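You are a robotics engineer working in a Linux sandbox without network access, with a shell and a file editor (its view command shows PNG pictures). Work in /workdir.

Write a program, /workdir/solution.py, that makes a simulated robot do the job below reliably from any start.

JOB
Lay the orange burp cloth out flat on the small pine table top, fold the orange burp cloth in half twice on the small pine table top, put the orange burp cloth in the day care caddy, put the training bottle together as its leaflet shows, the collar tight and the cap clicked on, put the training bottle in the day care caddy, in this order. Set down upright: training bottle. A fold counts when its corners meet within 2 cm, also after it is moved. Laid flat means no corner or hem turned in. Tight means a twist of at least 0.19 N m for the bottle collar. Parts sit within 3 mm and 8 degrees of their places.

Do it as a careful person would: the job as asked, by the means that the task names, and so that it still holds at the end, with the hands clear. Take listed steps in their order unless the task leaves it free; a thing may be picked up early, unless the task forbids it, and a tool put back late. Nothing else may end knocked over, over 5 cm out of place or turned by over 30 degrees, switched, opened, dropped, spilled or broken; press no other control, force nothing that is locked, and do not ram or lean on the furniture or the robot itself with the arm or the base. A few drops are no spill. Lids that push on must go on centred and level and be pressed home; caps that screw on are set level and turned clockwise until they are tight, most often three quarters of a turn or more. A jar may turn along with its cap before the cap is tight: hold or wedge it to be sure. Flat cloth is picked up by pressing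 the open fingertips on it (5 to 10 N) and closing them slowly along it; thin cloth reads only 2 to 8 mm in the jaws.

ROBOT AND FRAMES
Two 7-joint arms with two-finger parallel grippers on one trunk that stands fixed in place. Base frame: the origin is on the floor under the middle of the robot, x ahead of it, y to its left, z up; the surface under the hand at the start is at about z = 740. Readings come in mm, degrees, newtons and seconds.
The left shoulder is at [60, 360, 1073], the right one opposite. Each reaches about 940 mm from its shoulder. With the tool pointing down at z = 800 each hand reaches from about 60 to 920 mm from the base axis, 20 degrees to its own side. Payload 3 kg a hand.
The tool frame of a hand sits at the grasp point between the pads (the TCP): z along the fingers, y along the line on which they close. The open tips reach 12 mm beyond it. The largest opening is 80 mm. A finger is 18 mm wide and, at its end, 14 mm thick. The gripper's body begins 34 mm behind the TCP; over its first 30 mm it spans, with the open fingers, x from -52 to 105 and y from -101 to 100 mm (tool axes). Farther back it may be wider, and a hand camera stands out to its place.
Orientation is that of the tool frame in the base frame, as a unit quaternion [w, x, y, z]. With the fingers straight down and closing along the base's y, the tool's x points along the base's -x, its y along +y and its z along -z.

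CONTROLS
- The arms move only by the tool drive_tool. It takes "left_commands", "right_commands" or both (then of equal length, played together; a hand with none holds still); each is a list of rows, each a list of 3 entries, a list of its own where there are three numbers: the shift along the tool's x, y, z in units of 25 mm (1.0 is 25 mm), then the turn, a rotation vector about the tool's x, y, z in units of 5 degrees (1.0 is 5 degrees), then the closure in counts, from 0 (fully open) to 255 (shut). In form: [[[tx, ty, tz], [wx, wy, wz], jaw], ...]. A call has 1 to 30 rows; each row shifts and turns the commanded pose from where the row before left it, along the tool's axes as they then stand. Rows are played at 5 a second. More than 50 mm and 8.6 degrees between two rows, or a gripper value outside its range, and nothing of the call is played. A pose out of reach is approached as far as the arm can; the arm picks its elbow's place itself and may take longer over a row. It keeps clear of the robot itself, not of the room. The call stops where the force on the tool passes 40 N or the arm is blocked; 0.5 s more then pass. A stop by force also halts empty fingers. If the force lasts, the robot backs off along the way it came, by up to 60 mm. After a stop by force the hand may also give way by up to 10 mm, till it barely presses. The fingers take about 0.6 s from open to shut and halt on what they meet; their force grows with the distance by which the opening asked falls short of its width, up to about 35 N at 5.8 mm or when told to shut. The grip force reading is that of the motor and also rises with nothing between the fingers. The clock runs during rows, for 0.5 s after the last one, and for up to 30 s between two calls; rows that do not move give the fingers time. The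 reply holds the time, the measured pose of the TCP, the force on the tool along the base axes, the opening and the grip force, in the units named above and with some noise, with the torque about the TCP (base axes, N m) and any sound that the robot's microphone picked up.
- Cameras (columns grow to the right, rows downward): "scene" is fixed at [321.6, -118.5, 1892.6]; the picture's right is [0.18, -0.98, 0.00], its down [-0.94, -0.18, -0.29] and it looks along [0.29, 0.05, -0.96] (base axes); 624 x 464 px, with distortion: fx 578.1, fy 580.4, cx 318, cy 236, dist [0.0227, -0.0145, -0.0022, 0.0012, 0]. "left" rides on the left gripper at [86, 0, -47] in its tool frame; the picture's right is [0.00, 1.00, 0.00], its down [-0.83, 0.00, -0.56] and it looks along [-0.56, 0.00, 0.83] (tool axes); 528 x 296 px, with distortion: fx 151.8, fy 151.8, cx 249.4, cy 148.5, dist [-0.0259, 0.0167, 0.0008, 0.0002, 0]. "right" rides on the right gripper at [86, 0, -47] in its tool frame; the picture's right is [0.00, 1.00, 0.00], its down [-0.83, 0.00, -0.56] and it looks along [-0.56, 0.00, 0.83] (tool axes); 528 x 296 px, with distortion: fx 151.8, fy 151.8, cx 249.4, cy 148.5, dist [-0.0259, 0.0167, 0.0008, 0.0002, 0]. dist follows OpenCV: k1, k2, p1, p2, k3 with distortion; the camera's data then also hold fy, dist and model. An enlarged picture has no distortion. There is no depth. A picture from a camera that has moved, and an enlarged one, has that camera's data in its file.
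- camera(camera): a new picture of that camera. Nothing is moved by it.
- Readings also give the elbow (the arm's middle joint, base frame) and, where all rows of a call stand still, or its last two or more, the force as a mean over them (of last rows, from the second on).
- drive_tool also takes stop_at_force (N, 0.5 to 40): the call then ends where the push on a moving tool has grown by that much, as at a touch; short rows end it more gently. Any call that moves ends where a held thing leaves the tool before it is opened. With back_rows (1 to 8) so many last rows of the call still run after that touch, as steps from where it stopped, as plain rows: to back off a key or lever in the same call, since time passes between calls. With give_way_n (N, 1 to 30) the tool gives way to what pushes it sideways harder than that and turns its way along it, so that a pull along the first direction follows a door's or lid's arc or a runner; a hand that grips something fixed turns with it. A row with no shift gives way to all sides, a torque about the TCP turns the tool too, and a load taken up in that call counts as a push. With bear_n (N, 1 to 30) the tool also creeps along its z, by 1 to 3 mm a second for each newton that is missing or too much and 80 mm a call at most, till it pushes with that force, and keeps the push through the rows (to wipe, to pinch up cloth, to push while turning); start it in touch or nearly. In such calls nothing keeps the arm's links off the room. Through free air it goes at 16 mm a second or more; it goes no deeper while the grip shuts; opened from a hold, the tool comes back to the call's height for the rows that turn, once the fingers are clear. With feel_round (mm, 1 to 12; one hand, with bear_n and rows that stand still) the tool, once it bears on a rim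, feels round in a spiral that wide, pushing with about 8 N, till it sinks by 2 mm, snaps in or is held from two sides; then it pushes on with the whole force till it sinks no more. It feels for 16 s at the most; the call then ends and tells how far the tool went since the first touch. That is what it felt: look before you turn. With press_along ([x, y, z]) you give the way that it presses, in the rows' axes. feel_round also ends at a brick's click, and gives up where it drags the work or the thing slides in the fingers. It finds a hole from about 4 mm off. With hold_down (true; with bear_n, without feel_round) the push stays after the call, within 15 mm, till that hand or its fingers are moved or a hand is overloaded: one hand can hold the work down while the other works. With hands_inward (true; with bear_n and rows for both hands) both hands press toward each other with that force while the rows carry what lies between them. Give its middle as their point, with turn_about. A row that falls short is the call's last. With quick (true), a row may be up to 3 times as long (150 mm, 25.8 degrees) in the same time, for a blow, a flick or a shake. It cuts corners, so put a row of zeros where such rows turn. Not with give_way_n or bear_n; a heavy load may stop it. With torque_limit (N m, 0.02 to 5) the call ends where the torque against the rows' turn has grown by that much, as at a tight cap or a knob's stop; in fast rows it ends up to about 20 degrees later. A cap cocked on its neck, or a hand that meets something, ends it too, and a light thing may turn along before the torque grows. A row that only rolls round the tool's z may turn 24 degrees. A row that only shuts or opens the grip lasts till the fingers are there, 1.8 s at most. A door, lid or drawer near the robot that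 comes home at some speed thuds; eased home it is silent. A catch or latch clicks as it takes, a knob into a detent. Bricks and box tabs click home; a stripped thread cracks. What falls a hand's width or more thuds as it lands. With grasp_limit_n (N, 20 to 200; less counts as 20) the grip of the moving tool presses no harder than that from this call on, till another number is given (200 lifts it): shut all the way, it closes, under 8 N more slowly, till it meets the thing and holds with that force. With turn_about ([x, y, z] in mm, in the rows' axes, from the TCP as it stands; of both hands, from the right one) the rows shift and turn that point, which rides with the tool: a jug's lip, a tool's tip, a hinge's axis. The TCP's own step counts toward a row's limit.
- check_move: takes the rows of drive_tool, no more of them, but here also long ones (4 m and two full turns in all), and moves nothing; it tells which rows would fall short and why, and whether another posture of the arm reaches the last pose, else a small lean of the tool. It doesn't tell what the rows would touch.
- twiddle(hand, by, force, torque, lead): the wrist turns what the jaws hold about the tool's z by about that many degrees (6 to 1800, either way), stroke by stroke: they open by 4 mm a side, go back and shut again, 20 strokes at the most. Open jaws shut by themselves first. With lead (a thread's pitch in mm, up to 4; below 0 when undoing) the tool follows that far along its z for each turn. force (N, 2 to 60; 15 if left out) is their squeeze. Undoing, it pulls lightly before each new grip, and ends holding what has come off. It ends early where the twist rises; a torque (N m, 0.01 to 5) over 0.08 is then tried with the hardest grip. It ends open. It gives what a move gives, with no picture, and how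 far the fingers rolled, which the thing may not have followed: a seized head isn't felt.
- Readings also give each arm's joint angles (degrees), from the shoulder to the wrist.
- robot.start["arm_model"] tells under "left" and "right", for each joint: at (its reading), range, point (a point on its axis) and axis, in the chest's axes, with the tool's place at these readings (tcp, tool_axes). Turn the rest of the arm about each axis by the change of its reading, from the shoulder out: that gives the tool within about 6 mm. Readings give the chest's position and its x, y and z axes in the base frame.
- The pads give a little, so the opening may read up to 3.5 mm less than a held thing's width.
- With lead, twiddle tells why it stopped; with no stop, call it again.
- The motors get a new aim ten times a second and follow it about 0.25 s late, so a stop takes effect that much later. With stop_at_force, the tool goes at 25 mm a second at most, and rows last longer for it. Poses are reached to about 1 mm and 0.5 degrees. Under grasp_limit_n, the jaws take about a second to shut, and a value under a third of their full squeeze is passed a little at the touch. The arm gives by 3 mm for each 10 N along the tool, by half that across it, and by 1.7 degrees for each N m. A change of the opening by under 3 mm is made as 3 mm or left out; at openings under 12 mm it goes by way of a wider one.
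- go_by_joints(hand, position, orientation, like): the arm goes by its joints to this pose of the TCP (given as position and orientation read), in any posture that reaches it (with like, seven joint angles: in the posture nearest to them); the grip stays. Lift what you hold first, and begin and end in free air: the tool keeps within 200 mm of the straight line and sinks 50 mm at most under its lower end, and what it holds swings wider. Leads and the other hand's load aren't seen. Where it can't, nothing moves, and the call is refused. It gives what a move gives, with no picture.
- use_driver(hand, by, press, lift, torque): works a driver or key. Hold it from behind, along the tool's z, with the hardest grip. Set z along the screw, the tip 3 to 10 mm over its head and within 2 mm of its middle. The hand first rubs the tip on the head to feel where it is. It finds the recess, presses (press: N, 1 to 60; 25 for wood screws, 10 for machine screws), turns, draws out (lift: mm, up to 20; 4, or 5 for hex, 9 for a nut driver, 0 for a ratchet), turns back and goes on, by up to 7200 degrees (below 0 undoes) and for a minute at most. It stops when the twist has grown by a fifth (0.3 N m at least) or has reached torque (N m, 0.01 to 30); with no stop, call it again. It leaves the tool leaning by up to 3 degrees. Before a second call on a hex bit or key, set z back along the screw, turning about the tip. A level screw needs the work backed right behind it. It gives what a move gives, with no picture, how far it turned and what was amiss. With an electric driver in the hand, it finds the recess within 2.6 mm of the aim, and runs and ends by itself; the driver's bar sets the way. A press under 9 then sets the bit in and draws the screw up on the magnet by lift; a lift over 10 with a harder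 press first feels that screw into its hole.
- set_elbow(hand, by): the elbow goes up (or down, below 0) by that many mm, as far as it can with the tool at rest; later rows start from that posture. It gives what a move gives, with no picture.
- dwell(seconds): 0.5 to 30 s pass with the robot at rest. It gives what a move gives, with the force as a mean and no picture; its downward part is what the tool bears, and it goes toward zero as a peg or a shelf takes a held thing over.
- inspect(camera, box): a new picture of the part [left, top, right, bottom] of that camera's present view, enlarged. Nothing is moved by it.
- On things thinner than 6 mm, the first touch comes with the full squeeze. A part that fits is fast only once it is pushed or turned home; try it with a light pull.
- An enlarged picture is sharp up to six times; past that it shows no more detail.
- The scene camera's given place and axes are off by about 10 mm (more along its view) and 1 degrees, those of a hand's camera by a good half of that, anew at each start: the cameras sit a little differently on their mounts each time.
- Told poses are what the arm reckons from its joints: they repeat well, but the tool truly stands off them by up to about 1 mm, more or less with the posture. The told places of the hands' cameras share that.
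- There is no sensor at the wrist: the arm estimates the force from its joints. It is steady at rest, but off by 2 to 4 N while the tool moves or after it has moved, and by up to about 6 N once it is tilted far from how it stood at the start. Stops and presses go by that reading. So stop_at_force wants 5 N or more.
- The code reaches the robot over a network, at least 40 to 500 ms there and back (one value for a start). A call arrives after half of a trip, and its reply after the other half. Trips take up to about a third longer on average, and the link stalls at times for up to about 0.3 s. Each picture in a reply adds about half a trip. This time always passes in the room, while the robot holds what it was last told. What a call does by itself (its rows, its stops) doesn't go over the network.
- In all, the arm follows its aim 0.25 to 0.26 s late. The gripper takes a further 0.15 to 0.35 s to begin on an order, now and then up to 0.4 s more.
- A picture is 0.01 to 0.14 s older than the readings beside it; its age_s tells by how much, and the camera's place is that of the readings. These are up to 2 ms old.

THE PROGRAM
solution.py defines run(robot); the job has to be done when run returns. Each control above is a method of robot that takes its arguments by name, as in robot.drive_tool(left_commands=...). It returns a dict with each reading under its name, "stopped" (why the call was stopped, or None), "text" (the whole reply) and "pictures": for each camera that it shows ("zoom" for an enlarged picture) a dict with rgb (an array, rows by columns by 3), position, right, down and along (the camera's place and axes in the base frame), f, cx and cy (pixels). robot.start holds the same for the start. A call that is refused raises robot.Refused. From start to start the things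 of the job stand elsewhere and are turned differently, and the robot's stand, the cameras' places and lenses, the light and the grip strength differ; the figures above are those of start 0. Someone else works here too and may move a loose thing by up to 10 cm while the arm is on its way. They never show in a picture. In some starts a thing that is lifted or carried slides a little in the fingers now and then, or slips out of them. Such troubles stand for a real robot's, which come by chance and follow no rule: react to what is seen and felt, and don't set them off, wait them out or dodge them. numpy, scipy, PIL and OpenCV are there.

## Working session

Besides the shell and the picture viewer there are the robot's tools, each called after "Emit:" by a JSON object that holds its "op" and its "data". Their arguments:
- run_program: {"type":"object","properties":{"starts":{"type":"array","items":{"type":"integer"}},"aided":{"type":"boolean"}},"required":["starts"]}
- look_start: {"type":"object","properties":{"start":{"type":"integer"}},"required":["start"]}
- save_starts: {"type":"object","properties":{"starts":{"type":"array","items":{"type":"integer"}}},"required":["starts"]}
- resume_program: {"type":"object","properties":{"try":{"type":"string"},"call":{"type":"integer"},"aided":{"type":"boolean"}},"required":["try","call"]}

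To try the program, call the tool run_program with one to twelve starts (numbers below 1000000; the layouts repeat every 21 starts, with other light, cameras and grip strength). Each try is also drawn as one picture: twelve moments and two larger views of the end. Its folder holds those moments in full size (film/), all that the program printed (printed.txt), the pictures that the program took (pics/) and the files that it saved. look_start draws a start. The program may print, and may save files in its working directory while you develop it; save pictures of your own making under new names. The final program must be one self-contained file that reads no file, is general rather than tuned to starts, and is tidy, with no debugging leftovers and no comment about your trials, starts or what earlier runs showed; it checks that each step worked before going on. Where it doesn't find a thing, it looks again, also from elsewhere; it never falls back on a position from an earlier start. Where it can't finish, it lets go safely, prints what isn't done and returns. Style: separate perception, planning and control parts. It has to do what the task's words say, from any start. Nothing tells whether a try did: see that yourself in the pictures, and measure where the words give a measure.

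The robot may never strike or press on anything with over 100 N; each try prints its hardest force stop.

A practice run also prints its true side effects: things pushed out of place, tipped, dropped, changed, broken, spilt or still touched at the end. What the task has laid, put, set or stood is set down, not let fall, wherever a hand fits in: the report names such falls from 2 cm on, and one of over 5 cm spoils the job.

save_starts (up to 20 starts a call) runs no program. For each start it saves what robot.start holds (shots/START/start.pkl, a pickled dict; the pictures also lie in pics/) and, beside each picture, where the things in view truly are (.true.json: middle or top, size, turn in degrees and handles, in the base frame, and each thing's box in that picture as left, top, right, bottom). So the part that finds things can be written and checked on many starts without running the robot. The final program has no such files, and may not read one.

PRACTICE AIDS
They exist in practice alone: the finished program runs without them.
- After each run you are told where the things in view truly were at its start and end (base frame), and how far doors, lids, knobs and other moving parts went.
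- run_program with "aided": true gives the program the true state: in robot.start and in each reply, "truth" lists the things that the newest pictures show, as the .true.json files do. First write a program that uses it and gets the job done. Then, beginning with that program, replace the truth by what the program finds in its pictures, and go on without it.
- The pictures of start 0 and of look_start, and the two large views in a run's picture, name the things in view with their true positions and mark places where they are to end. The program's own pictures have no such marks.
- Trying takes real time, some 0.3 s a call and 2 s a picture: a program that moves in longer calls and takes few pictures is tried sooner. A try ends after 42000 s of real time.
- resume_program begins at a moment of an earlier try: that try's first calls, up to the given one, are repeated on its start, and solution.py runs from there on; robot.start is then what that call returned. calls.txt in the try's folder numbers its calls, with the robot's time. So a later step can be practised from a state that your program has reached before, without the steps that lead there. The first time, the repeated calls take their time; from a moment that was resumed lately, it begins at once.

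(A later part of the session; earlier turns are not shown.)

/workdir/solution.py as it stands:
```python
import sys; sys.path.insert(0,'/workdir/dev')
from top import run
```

```bash
cd /workdir && ls && wc -l src/*.py && cat dev/use.sh && cat src/10_base.py src/20_control.py
```

```text
data
dev
pics
runs
shots
solution.py
src
start0
view
   115 src/10_base.py
   105 src/20_control.py
   227 src/30_vision.py
   341 src/40_things.py
   431 src/50_planning.py
   177 src/60_station.py
   229 src/70_cloth.py
   308 src/80_bottle.py
    31 src/90_run.py
  1964 total
#!/bin/bash
# use.sh NAME: point solution.py at a dev module; use.sh final: build the self-contained file
if [ "$1" = final ]; then cat /workdir/src/*.py > /workdir/solution.py; else printf "import sys; sys.path.insert(0,'/workdir/dev')\nfrom $1 import run\n" > /workdir/solution.py; fi
"""Fold the burp cloth, assemble the training bottle and pack both into the day care caddy.

Millimetres, degrees and newtons in the base frame throughout. A hand's pose is the vector
(x, y, z, yaw, lean_x, lean_y): the fingers point down, are turned by yaw about the vertical,
and the wrist then leans toward (lean_x, lean_y) by that vector's length.
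"""
from contextlib import suppress
from dataclasses import dataclass
from functools import cached_property, partial
from itertools import combinations, islice, product, takewhile

import cv2
import numpy as np
from scipy import ndimage, optimize
from scipy.spatial.transform import Rotation

LEFT, RIGHT = "left", "right"
TABLE_Z = 740.0
TIP = 12.0
FULL_OPENING = 80.0
SHOULDER = {LEFT: np.array([60.0, 360.0, 1073.0]), RIGHT: np.array([60.0, -360.0, 1073.0])}
CAMERA_ON_TOOL = np.array([86.0, 0.0, -47.0])
CAMERA_AXES = np.array([[0.0, 1.0, 0.0], [-0.827, 0.0, -0.562], [-0.562, 0.0, 0.827]])
TCP_IN_CAMERA = np.array([0.0, 44.7, 87.2])
PADS_IN_CAMERA, PAD_SPACING = np.array([-0.3, 42.2, 85.9]), 87.6
BEYOND_FINGERS, WHOLE_PICTURE = 0.26, 2.0


class Trouble(Exception):
    """A step did not have its intended effect."""


class Dropped(Trouble):
    """What a hand held has slipped out of it."""


# ======================================================================================
# Geometry
# ======================================================================================

def unit(vector):
    return np.asarray(vector, float) / np.linalg.norm(vector)


def heading(angle):
    return np.array([np.cos(np.radians(angle)), np.sin(np.radians(angle))])


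def bearing(vector):
    return np.degrees(np.arctan2(vector[1], vector[0]))


def wrap(angle, around=0.0, period=360.0):
    return (angle - around + period / 2) % period - period / 2 + around


def turned(points, angle):
    """Level points (..., 2) turned about the origin."""
    cos, sin = heading(angle)
    return np.asarray(points, float) @ np.array([[cos, sin], [-sin, cos]])


def pose(xy, z, yaw=0.0, lean=(0.0, 0.0)):
    return np.array([xy[0], xy[1], z, yaw, lean[0], lean[1]], float)


def shifted(start, dx=0.0, dy=0.0, dz=0.0):
    return start + np.array([dx, dy, dz, 0.0, 0.0, 0.0])


def leaning(lean):
    return Rotation.from_rotvec([-lean[1], lean[0], 0.0], degrees=True).as_matrix()


def tool_axes(hand_pose):
    """The tool's x, y and z axes as columns."""
    turn = Rotation.from_euler("z", hand_pose[3], degrees=True).as_matrix()
    return leaning(hand_pose[4:6]) @ turn @ np.diag([-1.0, 1.0, -1.0])


def middle_yaw(hand, xy):
    """The middle of the wrist's range of turn when the hand is over xy."""
    return bearing(np.asarray(xy)[:2] - SHOULDER[hand][:2]) + (45.0 if hand == RIGHT else -45.0)


def pose_from_reading(hand, position, quaternion):
    axes = Rotation.from_quat(np.roll(quaternion, -1)).as_matrix()
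    up = -axes[:, 2]
    lean = np.degrees(np.arctan2(np.hypot(up[0], up[1]), up[2])) * heading(bearing(up))
    yaw = bearing(-(leaning(lean).T @ axes)[:, 0])
    return pose(position, position[2], wrap(yaw, middle_yaw(hand, position)), lean)


def camera_over(target, distance, yaw, tilt):
    """The pose that puts the hand camera straight over target, the tool tilted to bring it into view."""
    result = pose(target, 0.0, yaw, tilt * heading(yaw))
    result[:3] = np.asarray(target, float) + [0.0, 0.0, distance] - tool_axes(result) @ CAMERA_ON_TOOL
    return result


def tool_points(model, angles):
    """The TCP and a point on each of the tool's axes, in the chest's frame, at these joint angles."""
    points = np.vstack([model["tcp"], model["tcp"] + 100 * np.array(model["tool_axes"])])
    for angle, at, axis, point in reversed(list(zip(angles, model["at"], model["axis"], model["point"]))):
        points = Rotation.from_rotvec(np.multiply(axis, angle - at), degrees=True).apply(points - point) + point
    return points


def twisted_posture(model, angles, twist):
    """The joint angles that keep the tool in place and have the third joint as near to twist as they can."""
    low, high = np.transpose(model["range"])
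    start = tool_points(model, angles)
    guess = np.clip(angles + (twist - angles[2]) * np.array([-1, 0, 1, 0, 0, 0, 0]), low + 3, high - 3)
    return optimize.least_squares(lambda trial: np.r_[(tool_points(model, trial) - start).ravel(), trial[2] - twist],
                                  guess, bounds=(low + 2, high - 2)).x.tolist()


# ======================================================================================
# Control
# ======================================================================================

class Arms:
    """Drives the hands through poses and keeps the latest readings."""

    ROWS_PER_CALL = 30

    def __init__(self, robot):
        self.robot = robot
        self.readings = dict(robot.start)
        self.asked_opening = {LEFT: FULL_OPENING, RIGHT: FULL_OPENING}

    def pose(self, hand):
        return pose_from_reading(hand, self.readings[hand + "_position"], self.readings[hand + "_orientation"])

    def opening(self, hand):
        return self.readings[hand + "_width"]

    @staticmethod
    def command(shift, turn, opening):
        return [(np.asarray(shift) / 25).tolist(), (np.asarray(turn) / 5).tolist(),
                float(np.clip(255 * (1 - opening / FULL_OPENING), 0, 255))]

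    def drive(self, steps, **options):
        """Plays steps, hand -> [(shift, turn, opening)] in the tool's axes; returns why it stopped, or None."""
        for first in range(0, len(next(iter(steps.values()))), self.ROWS_PER_CALL):
            commands = {}
            for hand, rows in steps.items():
                rows = rows[first:first + self.ROWS_PER_CALL]
                commands[hand + "_commands"] = [self.command(*row) for row in rows]
                self.asked_opening[hand] = rows[-1][2]
            self.readings.update(self.robot.drive_tool(**commands, **options))
            if "left the tool" in (self.readings["stopped"] or ""):
                raise Dropped("something slipped out of a hand")
            if self.readings["stopped"]:
                return self.readings["stopped"]
        return None

    def steps_along(self, hand, track, openings=None):
        track = [self.pose(hand), *track]
        axes = [tool_axes(p) for p in track]
        return [(axes[i].T @ (track[i + 1][:3] - track[i][:3]),
                 Rotation.from_matrix(axes[i].T @ axes[i + 1]).as_rotvec(degrees=True),
                 self.asked_opening[hand] if openings is None else openings[i])
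                for i in range(len(track) - 1)]

    def can_follow(self, hand, track):
        track = track[::-(1 + (len(track) - 1) // self.ROWS_PER_CALL)][::-1]
        rows = [self.command(*step) for step in self.steps_along(hand, track)]
        return "fall short" not in self.robot.check_move(**{hand + "_commands": rows})["text"]

    def follow(self, tracks, openings=None, **options):
        """Plays one row for each pose of the tracks, hand -> [pose]."""
        return self.drive({hand: self.steps_along(hand, track, openings) for hand, track in tracks.items()}, **options)

    def try_move(self, ways, step=40.0, turn=8.0, rest=0, **options):
        """Moves the hands together along straight lines through their waypoints, hand -> [pose]."""
        tracks = {hand: [self.pose(hand)] for hand in ways}
        for goals in zip(*ways.values()):
            changes = [goal - track[-1] for goal, track in zip(goals, tracks.values())]
            count = int(np.ceil(max(max(np.linalg.norm(c[:3]) / step, (abs(c[3]) + np.hypot(*c[4:])) / turn, 1)
                                    for c in changes)))
            for change, track in zip(changes, tracks.values()):
                track.extend([track[-1] + change * i / count for i in range(1, count + 1)])
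        return self.follow({hand: track[1:] + track[-1:] * rest for hand, track in tracks.items()}, **options)

    def is_at(self, goals, tolerance):
        misses = [self.pose(hand) - goal for hand, goal in goals.items()]
        return all(np.linalg.norm(miss[:3]) < tolerance and np.linalg.norm(miss[3:]) < tolerance + 1 for miss in misses)

    def move_together(self, goals, step=40.0, tolerance=3.0, **options):
        """Moves the hands straight to their goals, hand -> pose; raises Trouble if they do not get there."""
        for _ in range(3):
            stopped = self.try_move({hand: [goal] for hand, goal in goals.items()}, step, **options)
            if self.is_at(goals, tolerance):
                return
            if stopped and "reach" not in stopped:
                break
        raise Trouble(f"a hand did not get where it was sent ({stopped or 'out of reach'})")

    def move(self, hand, goal, step=40.0, **options):
        self.move_together({hand: goal}, step, **options)

    def take_posture(self, hand, readings, like):
        """Goes to the pose of these readings in the posture nearest to like, if the arm can."""
        with suppress(self.robot.Refused):
            self.readings.update(self.robot.go_by_joints(hand=hand, position=readings[hand + "_position"],
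                                                         orientation=readings[hand + "_orientation"], like=like))

    def straighten(self, hand, twist=-5.0):
        """Undoes, high in the air, the twist that the upper arm gathers and that swings the elbow out."""
        angles = self.readings[hand + "_joint angles"]
        if self.pose(hand)[2] > 930 and abs(angles[2] - twist) > 8:
            self.take_posture(hand, self.readings, twisted_posture(self.robot.start["arm_model"][hand], angles, twist))

    def hold(self, hands, rows, **options):
        """Rows that stand still, e.g. to let a press build up."""
        return self.drive({h: [((0, 0, 0), (0, 0, 0), self.asked_opening[h])] * rows for h in hands}, **options)

    def set_opening(self, hands, opening, rows=1, **options):
        return self.drive({h: [((0, 0, 0), (0, 0, 0), opening)] * rows for h in hands}, **options)
```

```bash
cd /workdir && cat src/30_vision.py src/40_things.py
```

```text
# ======================================================================================
# Perception: cameras and colours
# ======================================================================================

@dataclass(frozen=True)
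class Colour:
    """A sector in the plane of log(red/green) and log(blue/green), with the pine top at its origin."""
    hue: float
    spread: float
    weakest: float
    strongest: float = 9.0


def ramp(value, threshold, width):
    return np.clip(0.5 + (value - threshold) / width, 0, 1)


class Grid:
    """A level lattice of points over a rectangle; the first index runs along x, the second along y."""

    def __init__(self, low, high, pitch):
        self.low, self.pitch = np.array(low, float), pitch
        steps = [np.arange(a, b, pitch) for a, b in zip(low, high)]
        self.xy = np.stack(np.meshgrid(*steps, indexing="ij"), -1)

    @classmethod
    def around(cls, centre, half, pitch):
        return cls(np.asarray(centre)[:2] - half, np.asarray(centre)[:2] + half + pitch / 2, pitch)

    def locate(self, pixels):
        """Positions of OpenCV's (column, row) points in an image over this grid."""
        return self.low + self.pitch * np.asarray(pixels, float).reshape(-1, 2)[:, ::-1]

    def best(self, scores):
        """The position and the value of the highest score."""
        index = np.unravel_index(np.nan_to_num(scores, nan=-1e9).argmax(), scores.shape)
        return self.xy[index], scores[index]


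class View:
    """A hand camera's picture. mount is the camera's error of place and turn, wood the pine top's tint."""

    def __init__(self, picture, mount=np.zeros(6), wood=np.zeros(2)):
        told = np.array([picture["right"], picture["down"], picture["along"]], float)
        self.axes = Rotation.from_rotvec(mount[3:], degrees=True).as_matrix() @ told
        self.centre = picture["pose"][:3] - (TCP_IN_CAMERA + mount[:3]) @ self.axes
        self.focal = np.array([picture["f"], picture.get("fy", picture["f"])], float)
        self.principal = np.array([picture["cx"], picture["cy"]], float)
        self.distortion = np.array(picture.get("dist", np.zeros(5)), float)
        self.rgb, self.wood = np.asarray(picture["rgb"], np.float32), wood

    @cached_property
    def log_colour(self):
        return np.log(cv2.GaussianBlur(self.rgb, (0, 0), 0.7) + 6.0)

    @cached_property
    def tint(self):
        return (self.log_colour[..., [0, 2]] - self.log_colour[..., [1]] - self.wood).astype(np.float32)

    def likeness(self, colour):
        """For each pixel, from 0 to 1, how well it has that colour."""
        strength = np.linalg.norm(self.tint, axis=2)
        off_hue = np.abs(wrap(np.degrees(np.arctan2(self.tint[..., 1], self.tint[..., 0])) - colour.hue))
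        return (ramp(strength, colour.weakest, colour.weakest) * ramp(-strength, -colour.strongest, 0.15)
                * ramp(-off_hue, -colour.spread, 15.0))

    @cached_property
    def wooden(self):
        """For each pixel, from 0 to 1, how well it looks like the pine top."""
        tinted = ramp(-np.linalg.norm(self.tint, axis=2), -0.16, 0.1)
        light = self.log_colour[..., 1]
        usual = np.percentile(light[tinted >= min(0.5, tinted.max())], 70)
        return tinted * ramp(light, usual - 0.4, 0.5)

    @cached_property
    def redness(self):
        """For each pixel, how much redder it is than pine and than anything grey."""
        return self.tint[..., 0] + 0.38 * self.tint[..., 1]

    @cached_property
    def cloth(self):
        """For each pixel, from 0 to 1, how well it looks like the cloth, which pales where it is bright."""
        red = np.exp(self.log_colour[..., 0])
        reddish = ramp(self.redness, np.interp(red, (76, 196), (0.11, 0.052)), 0.06) * ramp(-self.redness, -0.5, 0.1)
        glaring = ramp(red, 215, 20) * self.likeness(Colour(-55, 35, 0.2))
        return np.maximum(reddish * ramp(-self.tint[..., 1], -0.28, 0.1), glaring)

    def project(self, xy, z):
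        """Pixels of the points xy (..., 2) at height z; far off the picture for points that are out of view."""
        local = (xy - self.centre[:2]) @ self.axes[:, :2].T + np.multiply.outer(z - self.centre[2], self.axes[:, 2])
        depth = np.maximum(local[..., 2], 1e-3)
        x, y = np.clip(local[..., 0] / depth, -3, 3), np.clip(local[..., 1] / depth, -3, 3)
        k1, k2, p1, p2, k3 = self.distortion
        r2 = x * x + y * y
        gain = 1 + r2 * (k1 + r2 * (k2 + r2 * k3))
        bent = np.stack([x * gain + 2 * p1 * x * y + p2 * (r2 + 2 * x * x),
                         y * gain + p1 * (r2 + 2 * y * y) + 2 * p2 * x * y], -1)
        return bent * self.focal + self.principal

    def sample(self, image, xy, z=TABLE_Z, lowest=BEYOND_FINGERS):
        """The values of image at the points xy (..., 2) at height z; NaN where the camera cannot see them."""
        pixels = self.project(xy, z).astype(np.float32)
        rows = max(1, int(self.principal[1] + lowest * self.focal[1]))
        values = cv2.remap(np.ascontiguousarray(image[:rows], np.float32), pixels.reshape(-1, pixels.shape[-2], 2),
                           None, cv2.INTER_LINEAR, borderValue=(np.nan,) * 4)
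        return values.reshape(pixels.shape[:-1] + image.shape[2:])


def find_wood_tint(pictures):
    """The commonest warm tint straight under the camera, which is that of the pine top."""
    views = [View(picture) for picture in pictures]
    tints = np.concatenate([v.sample(v.tint, Grid.around(v.centre + [120, 0, 0], 250, 4.0).xy).reshape(-1, 2)
                            for v in views])
    tints = tints[np.isfinite(tints[:, 0])]
    warm = tints[(tints[:, 1] < -0.18) & (tints[:, 0] < 0.36)]
    if len(warm) < 500:
        raise Trouble("a hand camera does not see the pine table")
    tint = np.median(warm, axis=0)
    for _ in range(5):
        tint = np.mean(tints[np.linalg.norm(tints - tint, axis=1) < 0.1], axis=0)
    return tint


def blur_within(values, valid, sigma):
    weight = cv2.GaussianBlur(valid.astype(np.float32), (0, 0), sigma)
    return cv2.GaussianBlur(np.where(valid, values, 0).astype(np.float32), (0, 0), sigma) / (weight + 1e-6)


def find_mount_shift(pictures):
    """How far the black finger pads stand off their usual place before the camera, in pictures of the open hand."""
    top, left = int(pictures[0]["cy"]) + 15, int(pictures[0]["cx"]) - 135
    bright = np.max([np.mean(p["rgb"], axis=2) for p in pictures], axis=0)[top:top + 115, left:left + 270]
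    dark = ndimage.binary_opening(bright < 0.47 * np.median(bright), iterations=2)
    blobs = sorted(cv2.findContours(dark.astype(np.uint8), cv2.RETR_EXTERNAL, cv2.CHAIN_APPROX_NONE)[0],
                   key=cv2.contourArea)[-2:]
    if len(blobs) < 2 or cv2.contourArea(blobs[0]) < 350:
        raise Trouble("a hand camera does not see its finger pads")
    moments = [cv2.moments(cv2.convexHull(blob)) for blob in blobs]
    pixels = np.array([[m["m10"] / m["m00"] + left, m["m01"] / m["m00"] + top] for m in moments])
    view = View(pictures[0])
    slopes = cv2.undistortPoints((pixels - view.principal)[:, None] / view.focal, np.eye(3), view.distortion)[:, 0]
    depth = PAD_SPACING / np.linalg.norm(slopes[0] - slopes[1])
    return depth * np.append(slopes.mean(0), 1.0) - PADS_IN_CAMERA


def plane_motion(picture, xy):
    """How the table points xy seem to move for each degree that the camera is turned on its mount, (..., 2, 3)."""
    view = View(picture)
    rays = np.dstack([xy - view.centre[:2], np.full(xy.shape[:2], TABLE_Z - view.centre[2])]) @ view.axes.T
    columns = []
    for change in np.eye(6)[3:] * 0.1:
        moved = View(picture, change)
        aims = rays @ moved.axes
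        seen_at = moved.centre[:2] + aims[..., :2] * (TABLE_Z - moved.centre[2]) / aims[..., 2:]
        columns.append((seen_at - xy) / 0.1)
    return np.stack(columns, -1)


def find_mount_error(pictures, wood):
    """How the camera really sits on its hand; its turn is the one at which the table looks alike from all poses."""
    views = [View(picture, wood=wood) for picture in pictures]
    grid = Grid.around(views[0].centre + [100, 0, 0], 360, 3.0)
    motions = [plane_motion(picture, grid.xy) for picture in pictures]
    prior = np.eye(3) / 0.6 ** 2
    mount = np.append(find_mount_shift(pictures), np.zeros(3))
    for sigma in (4, 4, 4, 2, 2, 2, 1, 1, 1, 1):
        details, slopes, usable = [], [], []
        for picture, view in zip(pictures, views):
            planes = View(picture, mount).sample(np.dstack([view.tint, view.log_colour[..., 1]]), grid.xy)
            wooden = np.linalg.norm(planes[..., :2], axis=2) < 0.17
            if sigma > 2:
                valid, values = np.isfinite(planes[..., 0]), wooden * 0.3
                near_wood = cv2.GaussianBlur(wooden.astype(np.float32), (0, 0), 3 * sigma) > 0.6
            else:
                valid, values = ndimage.binary_erosion(wooden, iterations=2), planes[..., 2]
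                near_wood = valid
            details.append(blur_within(values, valid, sigma) - blur_within(values, valid, 3 * sigma))
            slopes.append(np.stack(np.gradient(details[-1], grid.pitch), -1))
            usable.append(ndimage.binary_erosion(valid, iterations=2 * sigma) & near_wood)
        normal, pull = np.zeros((3, 3)), np.zeros(3)
        for a, b in combinations(range(len(pictures)), 2):
            both = usable[a] & usable[b]
            if both.sum() < 100:
                continue
            miss = (details[a] - details[b])[both]
            change = np.einsum("ni,nij->nj", (slopes[a] + slopes[b])[both] / 2, motions[a][both] - motions[b][both])
            weight = 1 / (miss ** 2 + 4 * np.median(miss ** 2) + 1e-9) / (4 * sigma ** 2)
            normal += change.T @ (change * weight[:, None])
            pull += change.T @ (miss * weight)
        mount[3:] += np.linalg.solve(normal + prior, pull - prior @ mount[3:])
    return mount


class Eyes:
    """Takes calibrated pictures with the hand cameras."""

    SIZE = np.array([528, 296])

    def __init__(self, robot, arms):
        self.robot, self.arms = robot, arms
        self.calibration = {}

    def picture(self, hand, box=None):
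        reply = self.robot.camera(camera=hand) if box is None else self.robot.inspect(camera=hand, box=box)
        return {**reply["pictures"][hand if box is None else "zoom"], "pose": self.arms.pose(hand)}

    def calibrate(self, hand, pictures):
        """Learns a camera from pictures of the table; returns them as views."""
        wood = find_wood_tint(pictures)
        self.calibration[hand] = (find_mount_error(pictures, wood), wood, pictures[0])
        return [View(picture, *self.calibration[hand][:2]) for picture in pictures]

    def look(self, hand, xy=None, half=None, heights=(TABLE_Z,)):
        """The whole view, or the part of it that holds a rectangle about xy at these heights."""
        mount, wood, sample = self.calibration[hand]
        if xy is None:
            return View(self.picture(hand), mount, wood)
        here = self.arms.pose(hand)
        right, down, along = CAMERA_AXES @ tool_axes(here).T
        whole = View({**sample, "pose": here, "right": right, "down": down, "along": along}, mount)
        corners = np.asarray(xy) + half * np.array([[1, 1], [1, -1], [-1, 1], [-1, -1]])
        pixels = np.clip(np.concatenate([whole.project(corners, z) for z in heights]), 0, self.SIZE)
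        size = self.SIZE * np.clip(np.max(np.ptp(pixels, axis=0) / self.SIZE), 1 / 6, 1)
        low = np.clip((pixels.min(0) + pixels.max(0) - size) / 2, 0, self.SIZE - size)
        return View(self.picture(hand, [int(v) for v in (*low, *(low + size))]), mount, wood)


# ======================================================================================
# Perception: the things of the job
# ======================================================================================

TABLE_SIZE = np.array([720.0, 935.0])
CADDY_SIZE, CADDY_RIM_Z, CADDY_FLOOR_Z, CADDY_WALL = np.array([340.0, 210.0]), 800.0, 744.0, 4.0
LEAFLET_SIZE, LEAFLET_HEIGHT = np.array([192.0, 420.0]), 265.0
CLOTH_SIZE = np.array([272.0, 372.0])
CADDY, PAPER = Colour(120, 22, 0.33, 0.8), Colour(112, 35, 0.18, 0.65)


@dataclass(frozen=True)
class Part:
    """A round part of the bottle. profile lists (radius, height) pairs; span is its farthest reach from its axis."""
    name: str
    colour: Colour
    profile: tuple
    span: float
    height: float


BOTTLE = Part("bottle", Colour(115, 30, 0.13, 0.42), ((32, 0), (32, 4), (28.8, 76), (20.7, 98)), 32, 98)
BAND = Part("name band", Colour(3, 25, 0.35), ((32.7, 0), (32.7, 18)), 33, 18)
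RING = Part("handle ring", Colour(-141, 30, 0.25), ((30, 0), (30, 5)), 58, 34)
VENT = Part("air vent", Colour(130, 20, 0.6), ((16.5, 0), (20.5, 10), (20.5, 12), (11.5, 22)), 21, 22)
NIPPLE = Part("nipple", Colour(-70, 18, 0.19),
              ((20.5, 0), (20.5, 2.5), (16.5, 2.6), (15, 11), (11, 18), (5.4, 23), (5.7, 34)), 21, 37)
COLLAR = Part("collar", Colour(75, 20, 0.55), ((26.2, 0), (26.2, 18), (22.4, 24)), 27, 24)
CAP = Part("cap", Colour(66, 25, 0.22, 0.82), ((25.5, 0), (25.5, 12), (17, 43)), 27, 43)
PARTS = (BOTTLE, BAND, RING, VENT, NIPPLE, COLLAR, CAP)
SEAT_Z = {BAND: 744.0, RING: 818.0, VENT: 828.0, NIPPLE: 840.0, COLLAR: 825.5, CAP: 844.0}
WHOLE = Part("training bottle", BOTTLE.colour, ((32, 0), (33, 22), (30, 83), (26, 116), (17, 147)), 58, 147)


@dataclass
class Box:
    """A level rectangle."""
    centre: np.ndarray
    size: np.ndarray
    yaw: float = 0.0

    def point(self, along, across):
        """The point at these fractions, from -1 to 1, of the half size."""
        return self.centre + turned(np.stack(np.broadcast_arrays(along, across), -1) * self.size / 2, self.yaw)

    def distance(self, xy):
        """How far points lie outside the rectangle; below 0 inside it."""
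        beyond = np.abs(turned(np.asarray(xy) - self.centre, -self.yaw)) - self.size / 2
        return np.linalg.norm(np.maximum(beyond, 0), axis=-1) + np.minimum(beyond.max(-1), 0)

    @property
    def corners(self):
        return self.point(np.array([-1, 1, 1, -1]), np.array([-1, -1, 1, 1]))

    @property
    def low(self):
        return self.corners.min(0)

    @property
    def high(self):
        return self.corners.max(0)


def mean_of_seen(values, least, axis=-1):
    """The mean of the values that are not NaN; NaN where those are fewer than least."""
    seen = np.isfinite(values).sum(axis)
    return np.where(seen >= least, np.nansum(values, axis) / np.maximum(seen, 1), np.nan)


def top_view(views, images, grid, z=TABLE_Z):
    """The mean of the views' images over a grid; NaN where no view reaches."""
    return mean_of_seen(np.array([view.sample(image, grid.xy, z) for view, image in zip(views, images)]), 1, axis=0)


def blurred(view, image, xy, z, millimetres):
    sigma = millimetres * view.focal[0] / np.linalg.norm(view.centre - [*xy, z])
    return cv2.GaussianBlur(image.astype(np.float32), (0, 0), max(sigma, 0.3))


def edge_contrast(view, image, points, normals, z, margin, lowest=BEYOND_FINGERS):
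    """The mean drop of image across an outline of points (..., n, 2) with outward normals."""
    contrast = (view.sample(image, points - margin * normals, z, lowest)
                - view.sample(image, points + margin * normals, z, lowest))
    return mean_of_seen(contrast, 0.6 * points.shape[-2])


def find_step(profile, positions):
    """Where a profile rises most steeply, and by how much."""
    rise = np.nan_to_num(np.convolve(profile, [1, 1, 1, 0, -1, -1, -1], "same") / 3)
    rise[:3] = rise[-3:] = 0
    peak = rise.argmax()
    weights = np.maximum(rise - 0.5 * rise[peak], 0) * (np.abs(np.arange(len(rise)) - peak) < 4)
    return np.sum(weights * positions) / max(weights.sum(), 1e-9), rise[peak]


def find_table(views):
    """The pine top, from its front edge and its left edge."""
    grid = Grid((120, -520), (1000, 620), 2.0)
    wood = top_view(views, [view.wooden for view in views], grid)
    middle = np.abs(grid.xy[0, :, 1]) < 280
    front, front_step = find_step(mean_of_seen(wood[:, middle], 40), grid.xy[:, 0, 0])
    near = (grid.xy[:, 0, 0] > front + 10) & (grid.xy[:, 0, 0] < front + 380)
    left, left_step = find_step(-mean_of_seen(wood[near][:, grid.xy[0, :, 1] > 150], 40, axis=0),
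                                grid.xy[0, grid.xy[0, :, 1] > 150, 1])
    if min(front_step, left_step) < 0.3:
        return None
    return Box(np.array([front, left]) + TABLE_SIZE * [0.5, -0.5], TABLE_SIZE)


def find_front_edge(view, table, y):
    """The x of the table's front edge, from a close view of its bare stretches near y."""
    grid = Grid((table.low[0] - 20, y - 140), (table.low[0] + 20, y + 140), 0.8)
    covered = np.nan_to_num(view.sample(view.cloth, grid.xy)).max(0) > 0.5
    wood = view.sample(view.wooden, grid.xy)[:, ~ndimage.binary_dilation(covered, iterations=12)]
    edge, step = find_step(mean_of_seen(wood, 20), grid.xy[:, 0, 0])
    return edge if step > 0.3 else table.low[0]


def fit_box(views, images, start, outline, z, reach, swing):
    """Shifts and turns the rectangle start till the images drop along outline: (fractions, outward normals)."""
    box, (fractions, normals) = start, outline
    for pitch, turn in ((8.0, 3.0), (2.0, 1.0), (0.7, 0.3)):
        grid, margin = Grid.around(box.centre, reach, pitch), max(pitch, 2.0)
        smooth = [blurred(view, image, box.centre, z, 0.6 * margin) for view, image in zip(views, images)]
        fits = []
        for yaw in box.yaw + np.arange(-swing, swing + turn / 2, turn):
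            points = grid.xy[..., None, :] + turned(fractions * box.size / 2, yaw)
            scores = [edge_contrast(view, image, points, turned(normals, yaw), z, margin)
                      for view, image in zip(views, smooth)]
            fits.append((*grid.best(mean_of_seen(np.array(scores), (len(views) + 1) // 2, axis=0)), yaw))
        centre, score, yaw = max(fits, key=lambda fit: np.nan_to_num(fit[1]))
        box, reach, swing = Box(centre, box.size, yaw), 1.5 * pitch, turn
    return box if score > 0.2 else None


def sides(*spans):
    """The outline for fit_box from (outward normal, from, to) for each side that is to be used."""
    points = [np.array(normal) + np.outer(np.linspace(a, b, int(12 * (b - a)) + 2), np.abs(normal[::-1]))
              for normal, a, b in spans]
    return np.concatenate(points), np.concatenate([np.tile(s[0], (len(p), 1)) for s, p in zip(spans, points)])


def find_caddy(views, table):
    images = [view.likeness(CADDY) for view in views]
    grid = Grid(table.low, table.high, 5.0)
    filled = ndimage.uniform_filter(np.nan_to_num(top_view(views, images, grid, CADDY_RIM_Z)), CADDY_SIZE // 5,
                                    mode="constant")
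    start = Box(grid.best(np.where(grid.xy[..., 1] < table.centre[1] - 100, filled, 0))[0], CADDY_SIZE)
    outline = sides(((0, 1), -0.8, 0.8), ((0, -1), -0.8, 0.8), ((1, 0), -0.7, 0.7), ((-1, 0), -0.7, 0.7))
    return fit_box(views, images, start, outline, CADDY_RIM_Z, 56.0, 24.0)


def find_leaflet(views, table):
    """The footprint of the standing leaflet, from its lower front edge."""
    start = Box(table.centre + [200.0, 0.0], LEAFLET_SIZE)
    outline = sides(((-1, 0), -0.98, 0.98), ((0, 1), -0.95, -0.8), ((0, -1), -0.95, -0.8))
    return fit_box(views, [view.likeness(PAPER) for view in views], start, outline, TABLE_Z, 160.0, 21.0)


def outline_match(view, image, part, places, base_z, margin, lowest=BEYOND_FINGERS):
    """How well image draws the outline of a part that stands at base_z, for each of its places (..., 2)."""
    radii, heights = np.array(part.profile, float).T
    drop = view.centre[2] - base_z
    gains = drop / np.maximum(drop - heights, 1.0)
    normals = heading(np.arange(0.0, 360.0, 15.0)).T
    offsets = places - view.centre[:2]
    outermost = (gains * ((offsets @ normals.T)[..., None] + radii)).argmax(-1)
    rim = view.centre[:2] + gains[outermost, None] * (offsets[..., None, :] + radii[outermost, None] * normals)
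    return edge_contrast(view, image, rim, normals, base_z, margin, lowest)


def find_upright(views, marks, low, high, lowest=BEYOND_FINGERS, allowed=None):
    """The axis of a stack of (part, base height) at an allowed place between low and high, and how well it fits."""
    layers = [(view, view.likeness(part.colour), part, z) for view in views for part, z in marks]
    grid = Grid(low, high, 4.0)
    for margin in (4.0, 1.5):
        middle = grid.xy.mean((0, 1))
        scores = [outline_match(view, blurred(view, image, middle, z, 0.6 * margin), part, grid.xy, z, margin, lowest)
                  for view, image, part, z in layers]
        scores = mean_of_seen(np.array(scores), (len(layers) + 1) // 2, axis=0)
        place, score = grid.best(np.where(allowed(grid.xy), scores, np.nan) if allowed else scores)
        grid = Grid.around(place, 5.0, 0.25)
    return place, np.nan_to_num(score)


def find_handles(views, place, base_z=TABLE_Z):
    """The direction of the ring's handles, as a bearing."""
    angles, scores = np.arange(0.0, 180.0, 2.0), []
    for view in views:
        image = blurred(view, view.likeness(RING.colour), place, base_z, 1.5)
        scores += [view.sample(image, place + radius * heading(angles).T, base_z + height)
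                   for radius, height in ((36, 4), (-36, 4), (42, 6), (-42, 6))]
    return angles[np.nan_to_num(scores).sum(0).argmax()]


@dataclass
class Lie:
    """How a part rests: the middle of its foot, and the tilt of its axis from upright toward a bearing."""
    foot: np.ndarray
    tilt: float
    toward: float

    @classmethod
    def resting(cls, part, middle, tilt, toward, base_z=TABLE_Z):
        lie = cls(np.zeros(3), tilt, toward)
        lie.foot = np.array([*(middle - lie.on_axis(part.height / 2)[:2]), base_z - lie.circles(part)[..., 2].min()])
        return lie

    @cached_property
    def turn(self):
        return leaning(self.tilt * heading(self.toward))

    def on_axis(self, height):
        return self.foot + height * self.turn[:, 2]

    def circles(self, part, seat=0.0):
        """Points around each circle of the profile of a part that sits that far up the axis, (circles, points, 3)."""
        around = heading(np.arange(0.0, 360.0, 15.0)).T @ self.turn[:, :2].T
        return np.array([self.on_axis(seat + height) + radius * around for radius, height in part.profile])


def find_patch(views, marks, grid, preference):
    """The place on a grid that best has the colours of the marks, wherever and however they lie."""
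    seen = sum(top_view(views, [view.likeness(mark.colour) for view in views], grid, TABLE_Z + 25) for mark, _ in marks)
    return grid.best(ndimage.gaussian_filter(np.nan_to_num(seen) * preference, 12 / grid.pitch))[0]


def silhouette(view, circles, grid, z):
    """What a round body hides from the camera of a grid at height z."""
    rays = circles - view.centre
    hidden = view.centre[:2] + rays[..., :2] * (z - view.centre[2]) / rays[..., 2:]
    pixels = np.round(16 * (hidden - grid.low) / grid.pitch).astype(np.int32)[..., ::-1]
    mask = np.zeros(grid.xy.shape[:2], np.float32)
    for pair in zip(pixels, pixels[1:]):
        cv2.fillConvexPoly(mask, cv2.convexHull(np.concatenate(pair)), 1.0, shift=4)
    return mask


def find_lie(views, part, marks, near, allowed):
    """How a part rests near a place, by the silhouettes of its marks (part, base height), and how well that fits."""
    z, pitch, slack = TABLE_Z + 25, (part.height + 30) / 60, 24
    tries = [(tilt, toward, TABLE_Z) for tilt in range(15, 180, 15) for toward in range(0, 360, 15)]
    tries += [(tilt, 0, TABLE_Z + raised) for tilt in (0, 180) for raised in (0, 18)]
    for _ in range(3):
        grid, wider = (Grid.around(near, cells * pitch, pitch) for cells in (60, 60 + slack))
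        layers = [(view, mark, seat - TABLE_Z,
                   np.nan_to_num(view.sample(view.likeness(mark.colour), wider.xy, z) * allowed(wider.xy) - 0.5))
                  for view in views for mark, seat in marks]
        fits = []
        for tilt, toward, base_z in tries:
            lie = Lie.resting(part, near, tilt, toward, base_z)
            masks = [silhouette(view, lie.circles(mark, seat), grid, z) for view, mark, seat, _ in layers]
            scores = sum(cv2.matchTemplate(layer[3], mask, cv2.TM_CCORR) for layer, mask in zip(layers, masks))
            place, score = Grid.around(near, slack * pitch, pitch).best(scores)
            fits.append((score, 2 * score / np.sum(masks), place, (tilt, toward, base_z)))
        fits.sort(key=lambda fit: -fit[0])
        _, match, near, best = fits[0]
        tilt, toward, base_z = best
        tries = [fit[3] for fit in fits[:30]] + [(tilt + a, toward + b, base_z + c) for a, b, c in product(
            (-5, 0, 5), (-5, 0, 5), (0, 6)) if 0 <= tilt + a <= 180]
    return Lie.resting(part, near, *best), match


@dataclass
class Cloth:
    """The cloth as seen from above. Its corners run near right, far right, far left, near left."""
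    outline: np.ndarray
    area: float
    box: Box
    corners: np.ndarray


def find_cloth(view, centre, half, places, z=TABLE_Z + 3):
    """The cloth, if all of it is in view within half of centre; places tells where parts of a like colour stand."""
    grid = Grid.around(centre, half, 1.0)
    likeness = view.sample(view.cloth, grid.xy, z)
    for part in {BAND, NIPPLE} & set(places):
        likeness[np.linalg.norm(grid.xy - places[part], axis=2) < part.span + 8] *= 0
    mask = cv2.morphologyEx((np.nan_to_num(likeness) > 0.5).astype(np.uint8), cv2.MORPH_OPEN, np.ones((3, 3)))
    mask = cv2.morphologyEx(mask, cv2.MORPH_CLOSE, cv2.getStructuringElement(cv2.MORPH_ELLIPSE, (13, 13)))
    contours = cv2.findContours(mask, cv2.RETR_EXTERNAL, cv2.CHAIN_APPROX_NONE)[0]
    contour = max(contours, key=cv2.contourArea, default=None)
    if contour is None or cv2.contourArea(contour) < 0.1 * CLOTH_SIZE.prod():
        return None
    unseen = ndimage.binary_dilation(np.isnan(likeness), iterations=3, border_value=1)
    if unseen[contour[:, 0, 1], contour[:, 0, 0]].any():
        return None
    outline = grid.locate(contour)
    middle, size, angle = cv2.minAreaRect(outline.astype(np.float32))
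    yaw = wrap(angle, period=90.0)
    box = Box(np.array(middle), np.array(size if abs(wrap(angle - yaw, period=180.0)) < 45 else size[::-1]), yaw)
    return Cloth(outline, cv2.contourArea(contour), box, find_corners(outline))


def find_corners(outline):
    """The ends of the longest diagonal and the points farthest from it on either side."""
    hull = cv2.convexHull(outline.astype(np.float32))[:, 0].astype(float)
    lengths = np.linalg.norm(hull[:, None] - hull, axis=2)
    first, second = hull[list(np.unravel_index(lengths.argmax(), lengths.shape))]
    aside = (hull - first) @ turned(second - first, 90.0)
    corners = np.array([first, hull[aside.argmin()], second, hull[aside.argmax()]])
    offsets = corners - corners.mean(0)
    return np.roll(corners, -np.argmin([abs(wrap(bearing(o) + 135.0)) for o in offsets]), axis=0)


def lane(start, direction, steps, width):
    """Points in lines side by side that run from start in a direction, (lines, steps, 2)."""
    return start + turned(np.stack(np.meshgrid(steps, np.arange(-width / 2, width / 2, 0.5)), -1), direction)


def find_hem(view, start, direction, width):
    """How far the cloth reaches from start in a direction, as a mean over a lane of that width."""
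    steps = np.arange(0.0, 150.0, 0.5)
    seen = np.nan_to_num(view.sample(view.cloth, lane(start, direction, steps, width), TABLE_Z + 2, WHOLE_PICTURE))
    strips = np.array([strip.mean(0) for strip in np.array_split(seen, 5)])
    return steps[np.cumsum(strips - 0.5, axis=1).argmax(1)].mean()


def find_halves(view, pinch, direction):
    """How far the cloth reaches back and ahead from a pinching hand's pose, in a lane that the caddy does not hide."""
    steps = np.arange(70.0, 150.0)
    for inset in (14, 22, 30, 38):
        lanes = np.array([lane(pinch[:2] + inset * heading(pinch[3]), direction + turn, steps, 16.0)
                          for turn in (180.0, 0.0)])
        if np.nan_to_num(view.sample(view.likeness(CADDY), lanes, TABLE_Z + 2, WHOLE_PICTURE)).mean() < 0.03:
            break
    seen = view.sample(view.redness.clip(-0.03, 0.17), lanes, TABLE_Z + 2, WHOLE_PICTURE)
    return [find_step(-profile, steps)[0] for profile in mean_of_seen(seen, 8, axis=1)]


def cloth_has_moved(view, cloth, centre):
    """Whether the cloth's outline near centre differs from what it was."""
    grid = Grid.around(centre, 90.0, 3.0)
    seen = view.sample(view.cloth, grid.xy, TABLE_Z + 3)
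    known = np.zeros(seen.shape, np.uint8)
    cv2.fillPoly(known, [np.round((cloth.outline - grid.low) / grid.pitch).astype(np.int32)[:, ::-1]], 1)
    missing = ndimage.binary_erosion(known, iterations=3, border_value=1) & (seen < 0.2)
    extra = ~ndimage.binary_dilation(known, iterations=8) & (seen > 0.8)
    return ndimage.binary_opening(missing | extra, iterations=1).sum() * grid.pitch ** 2 > 500
```

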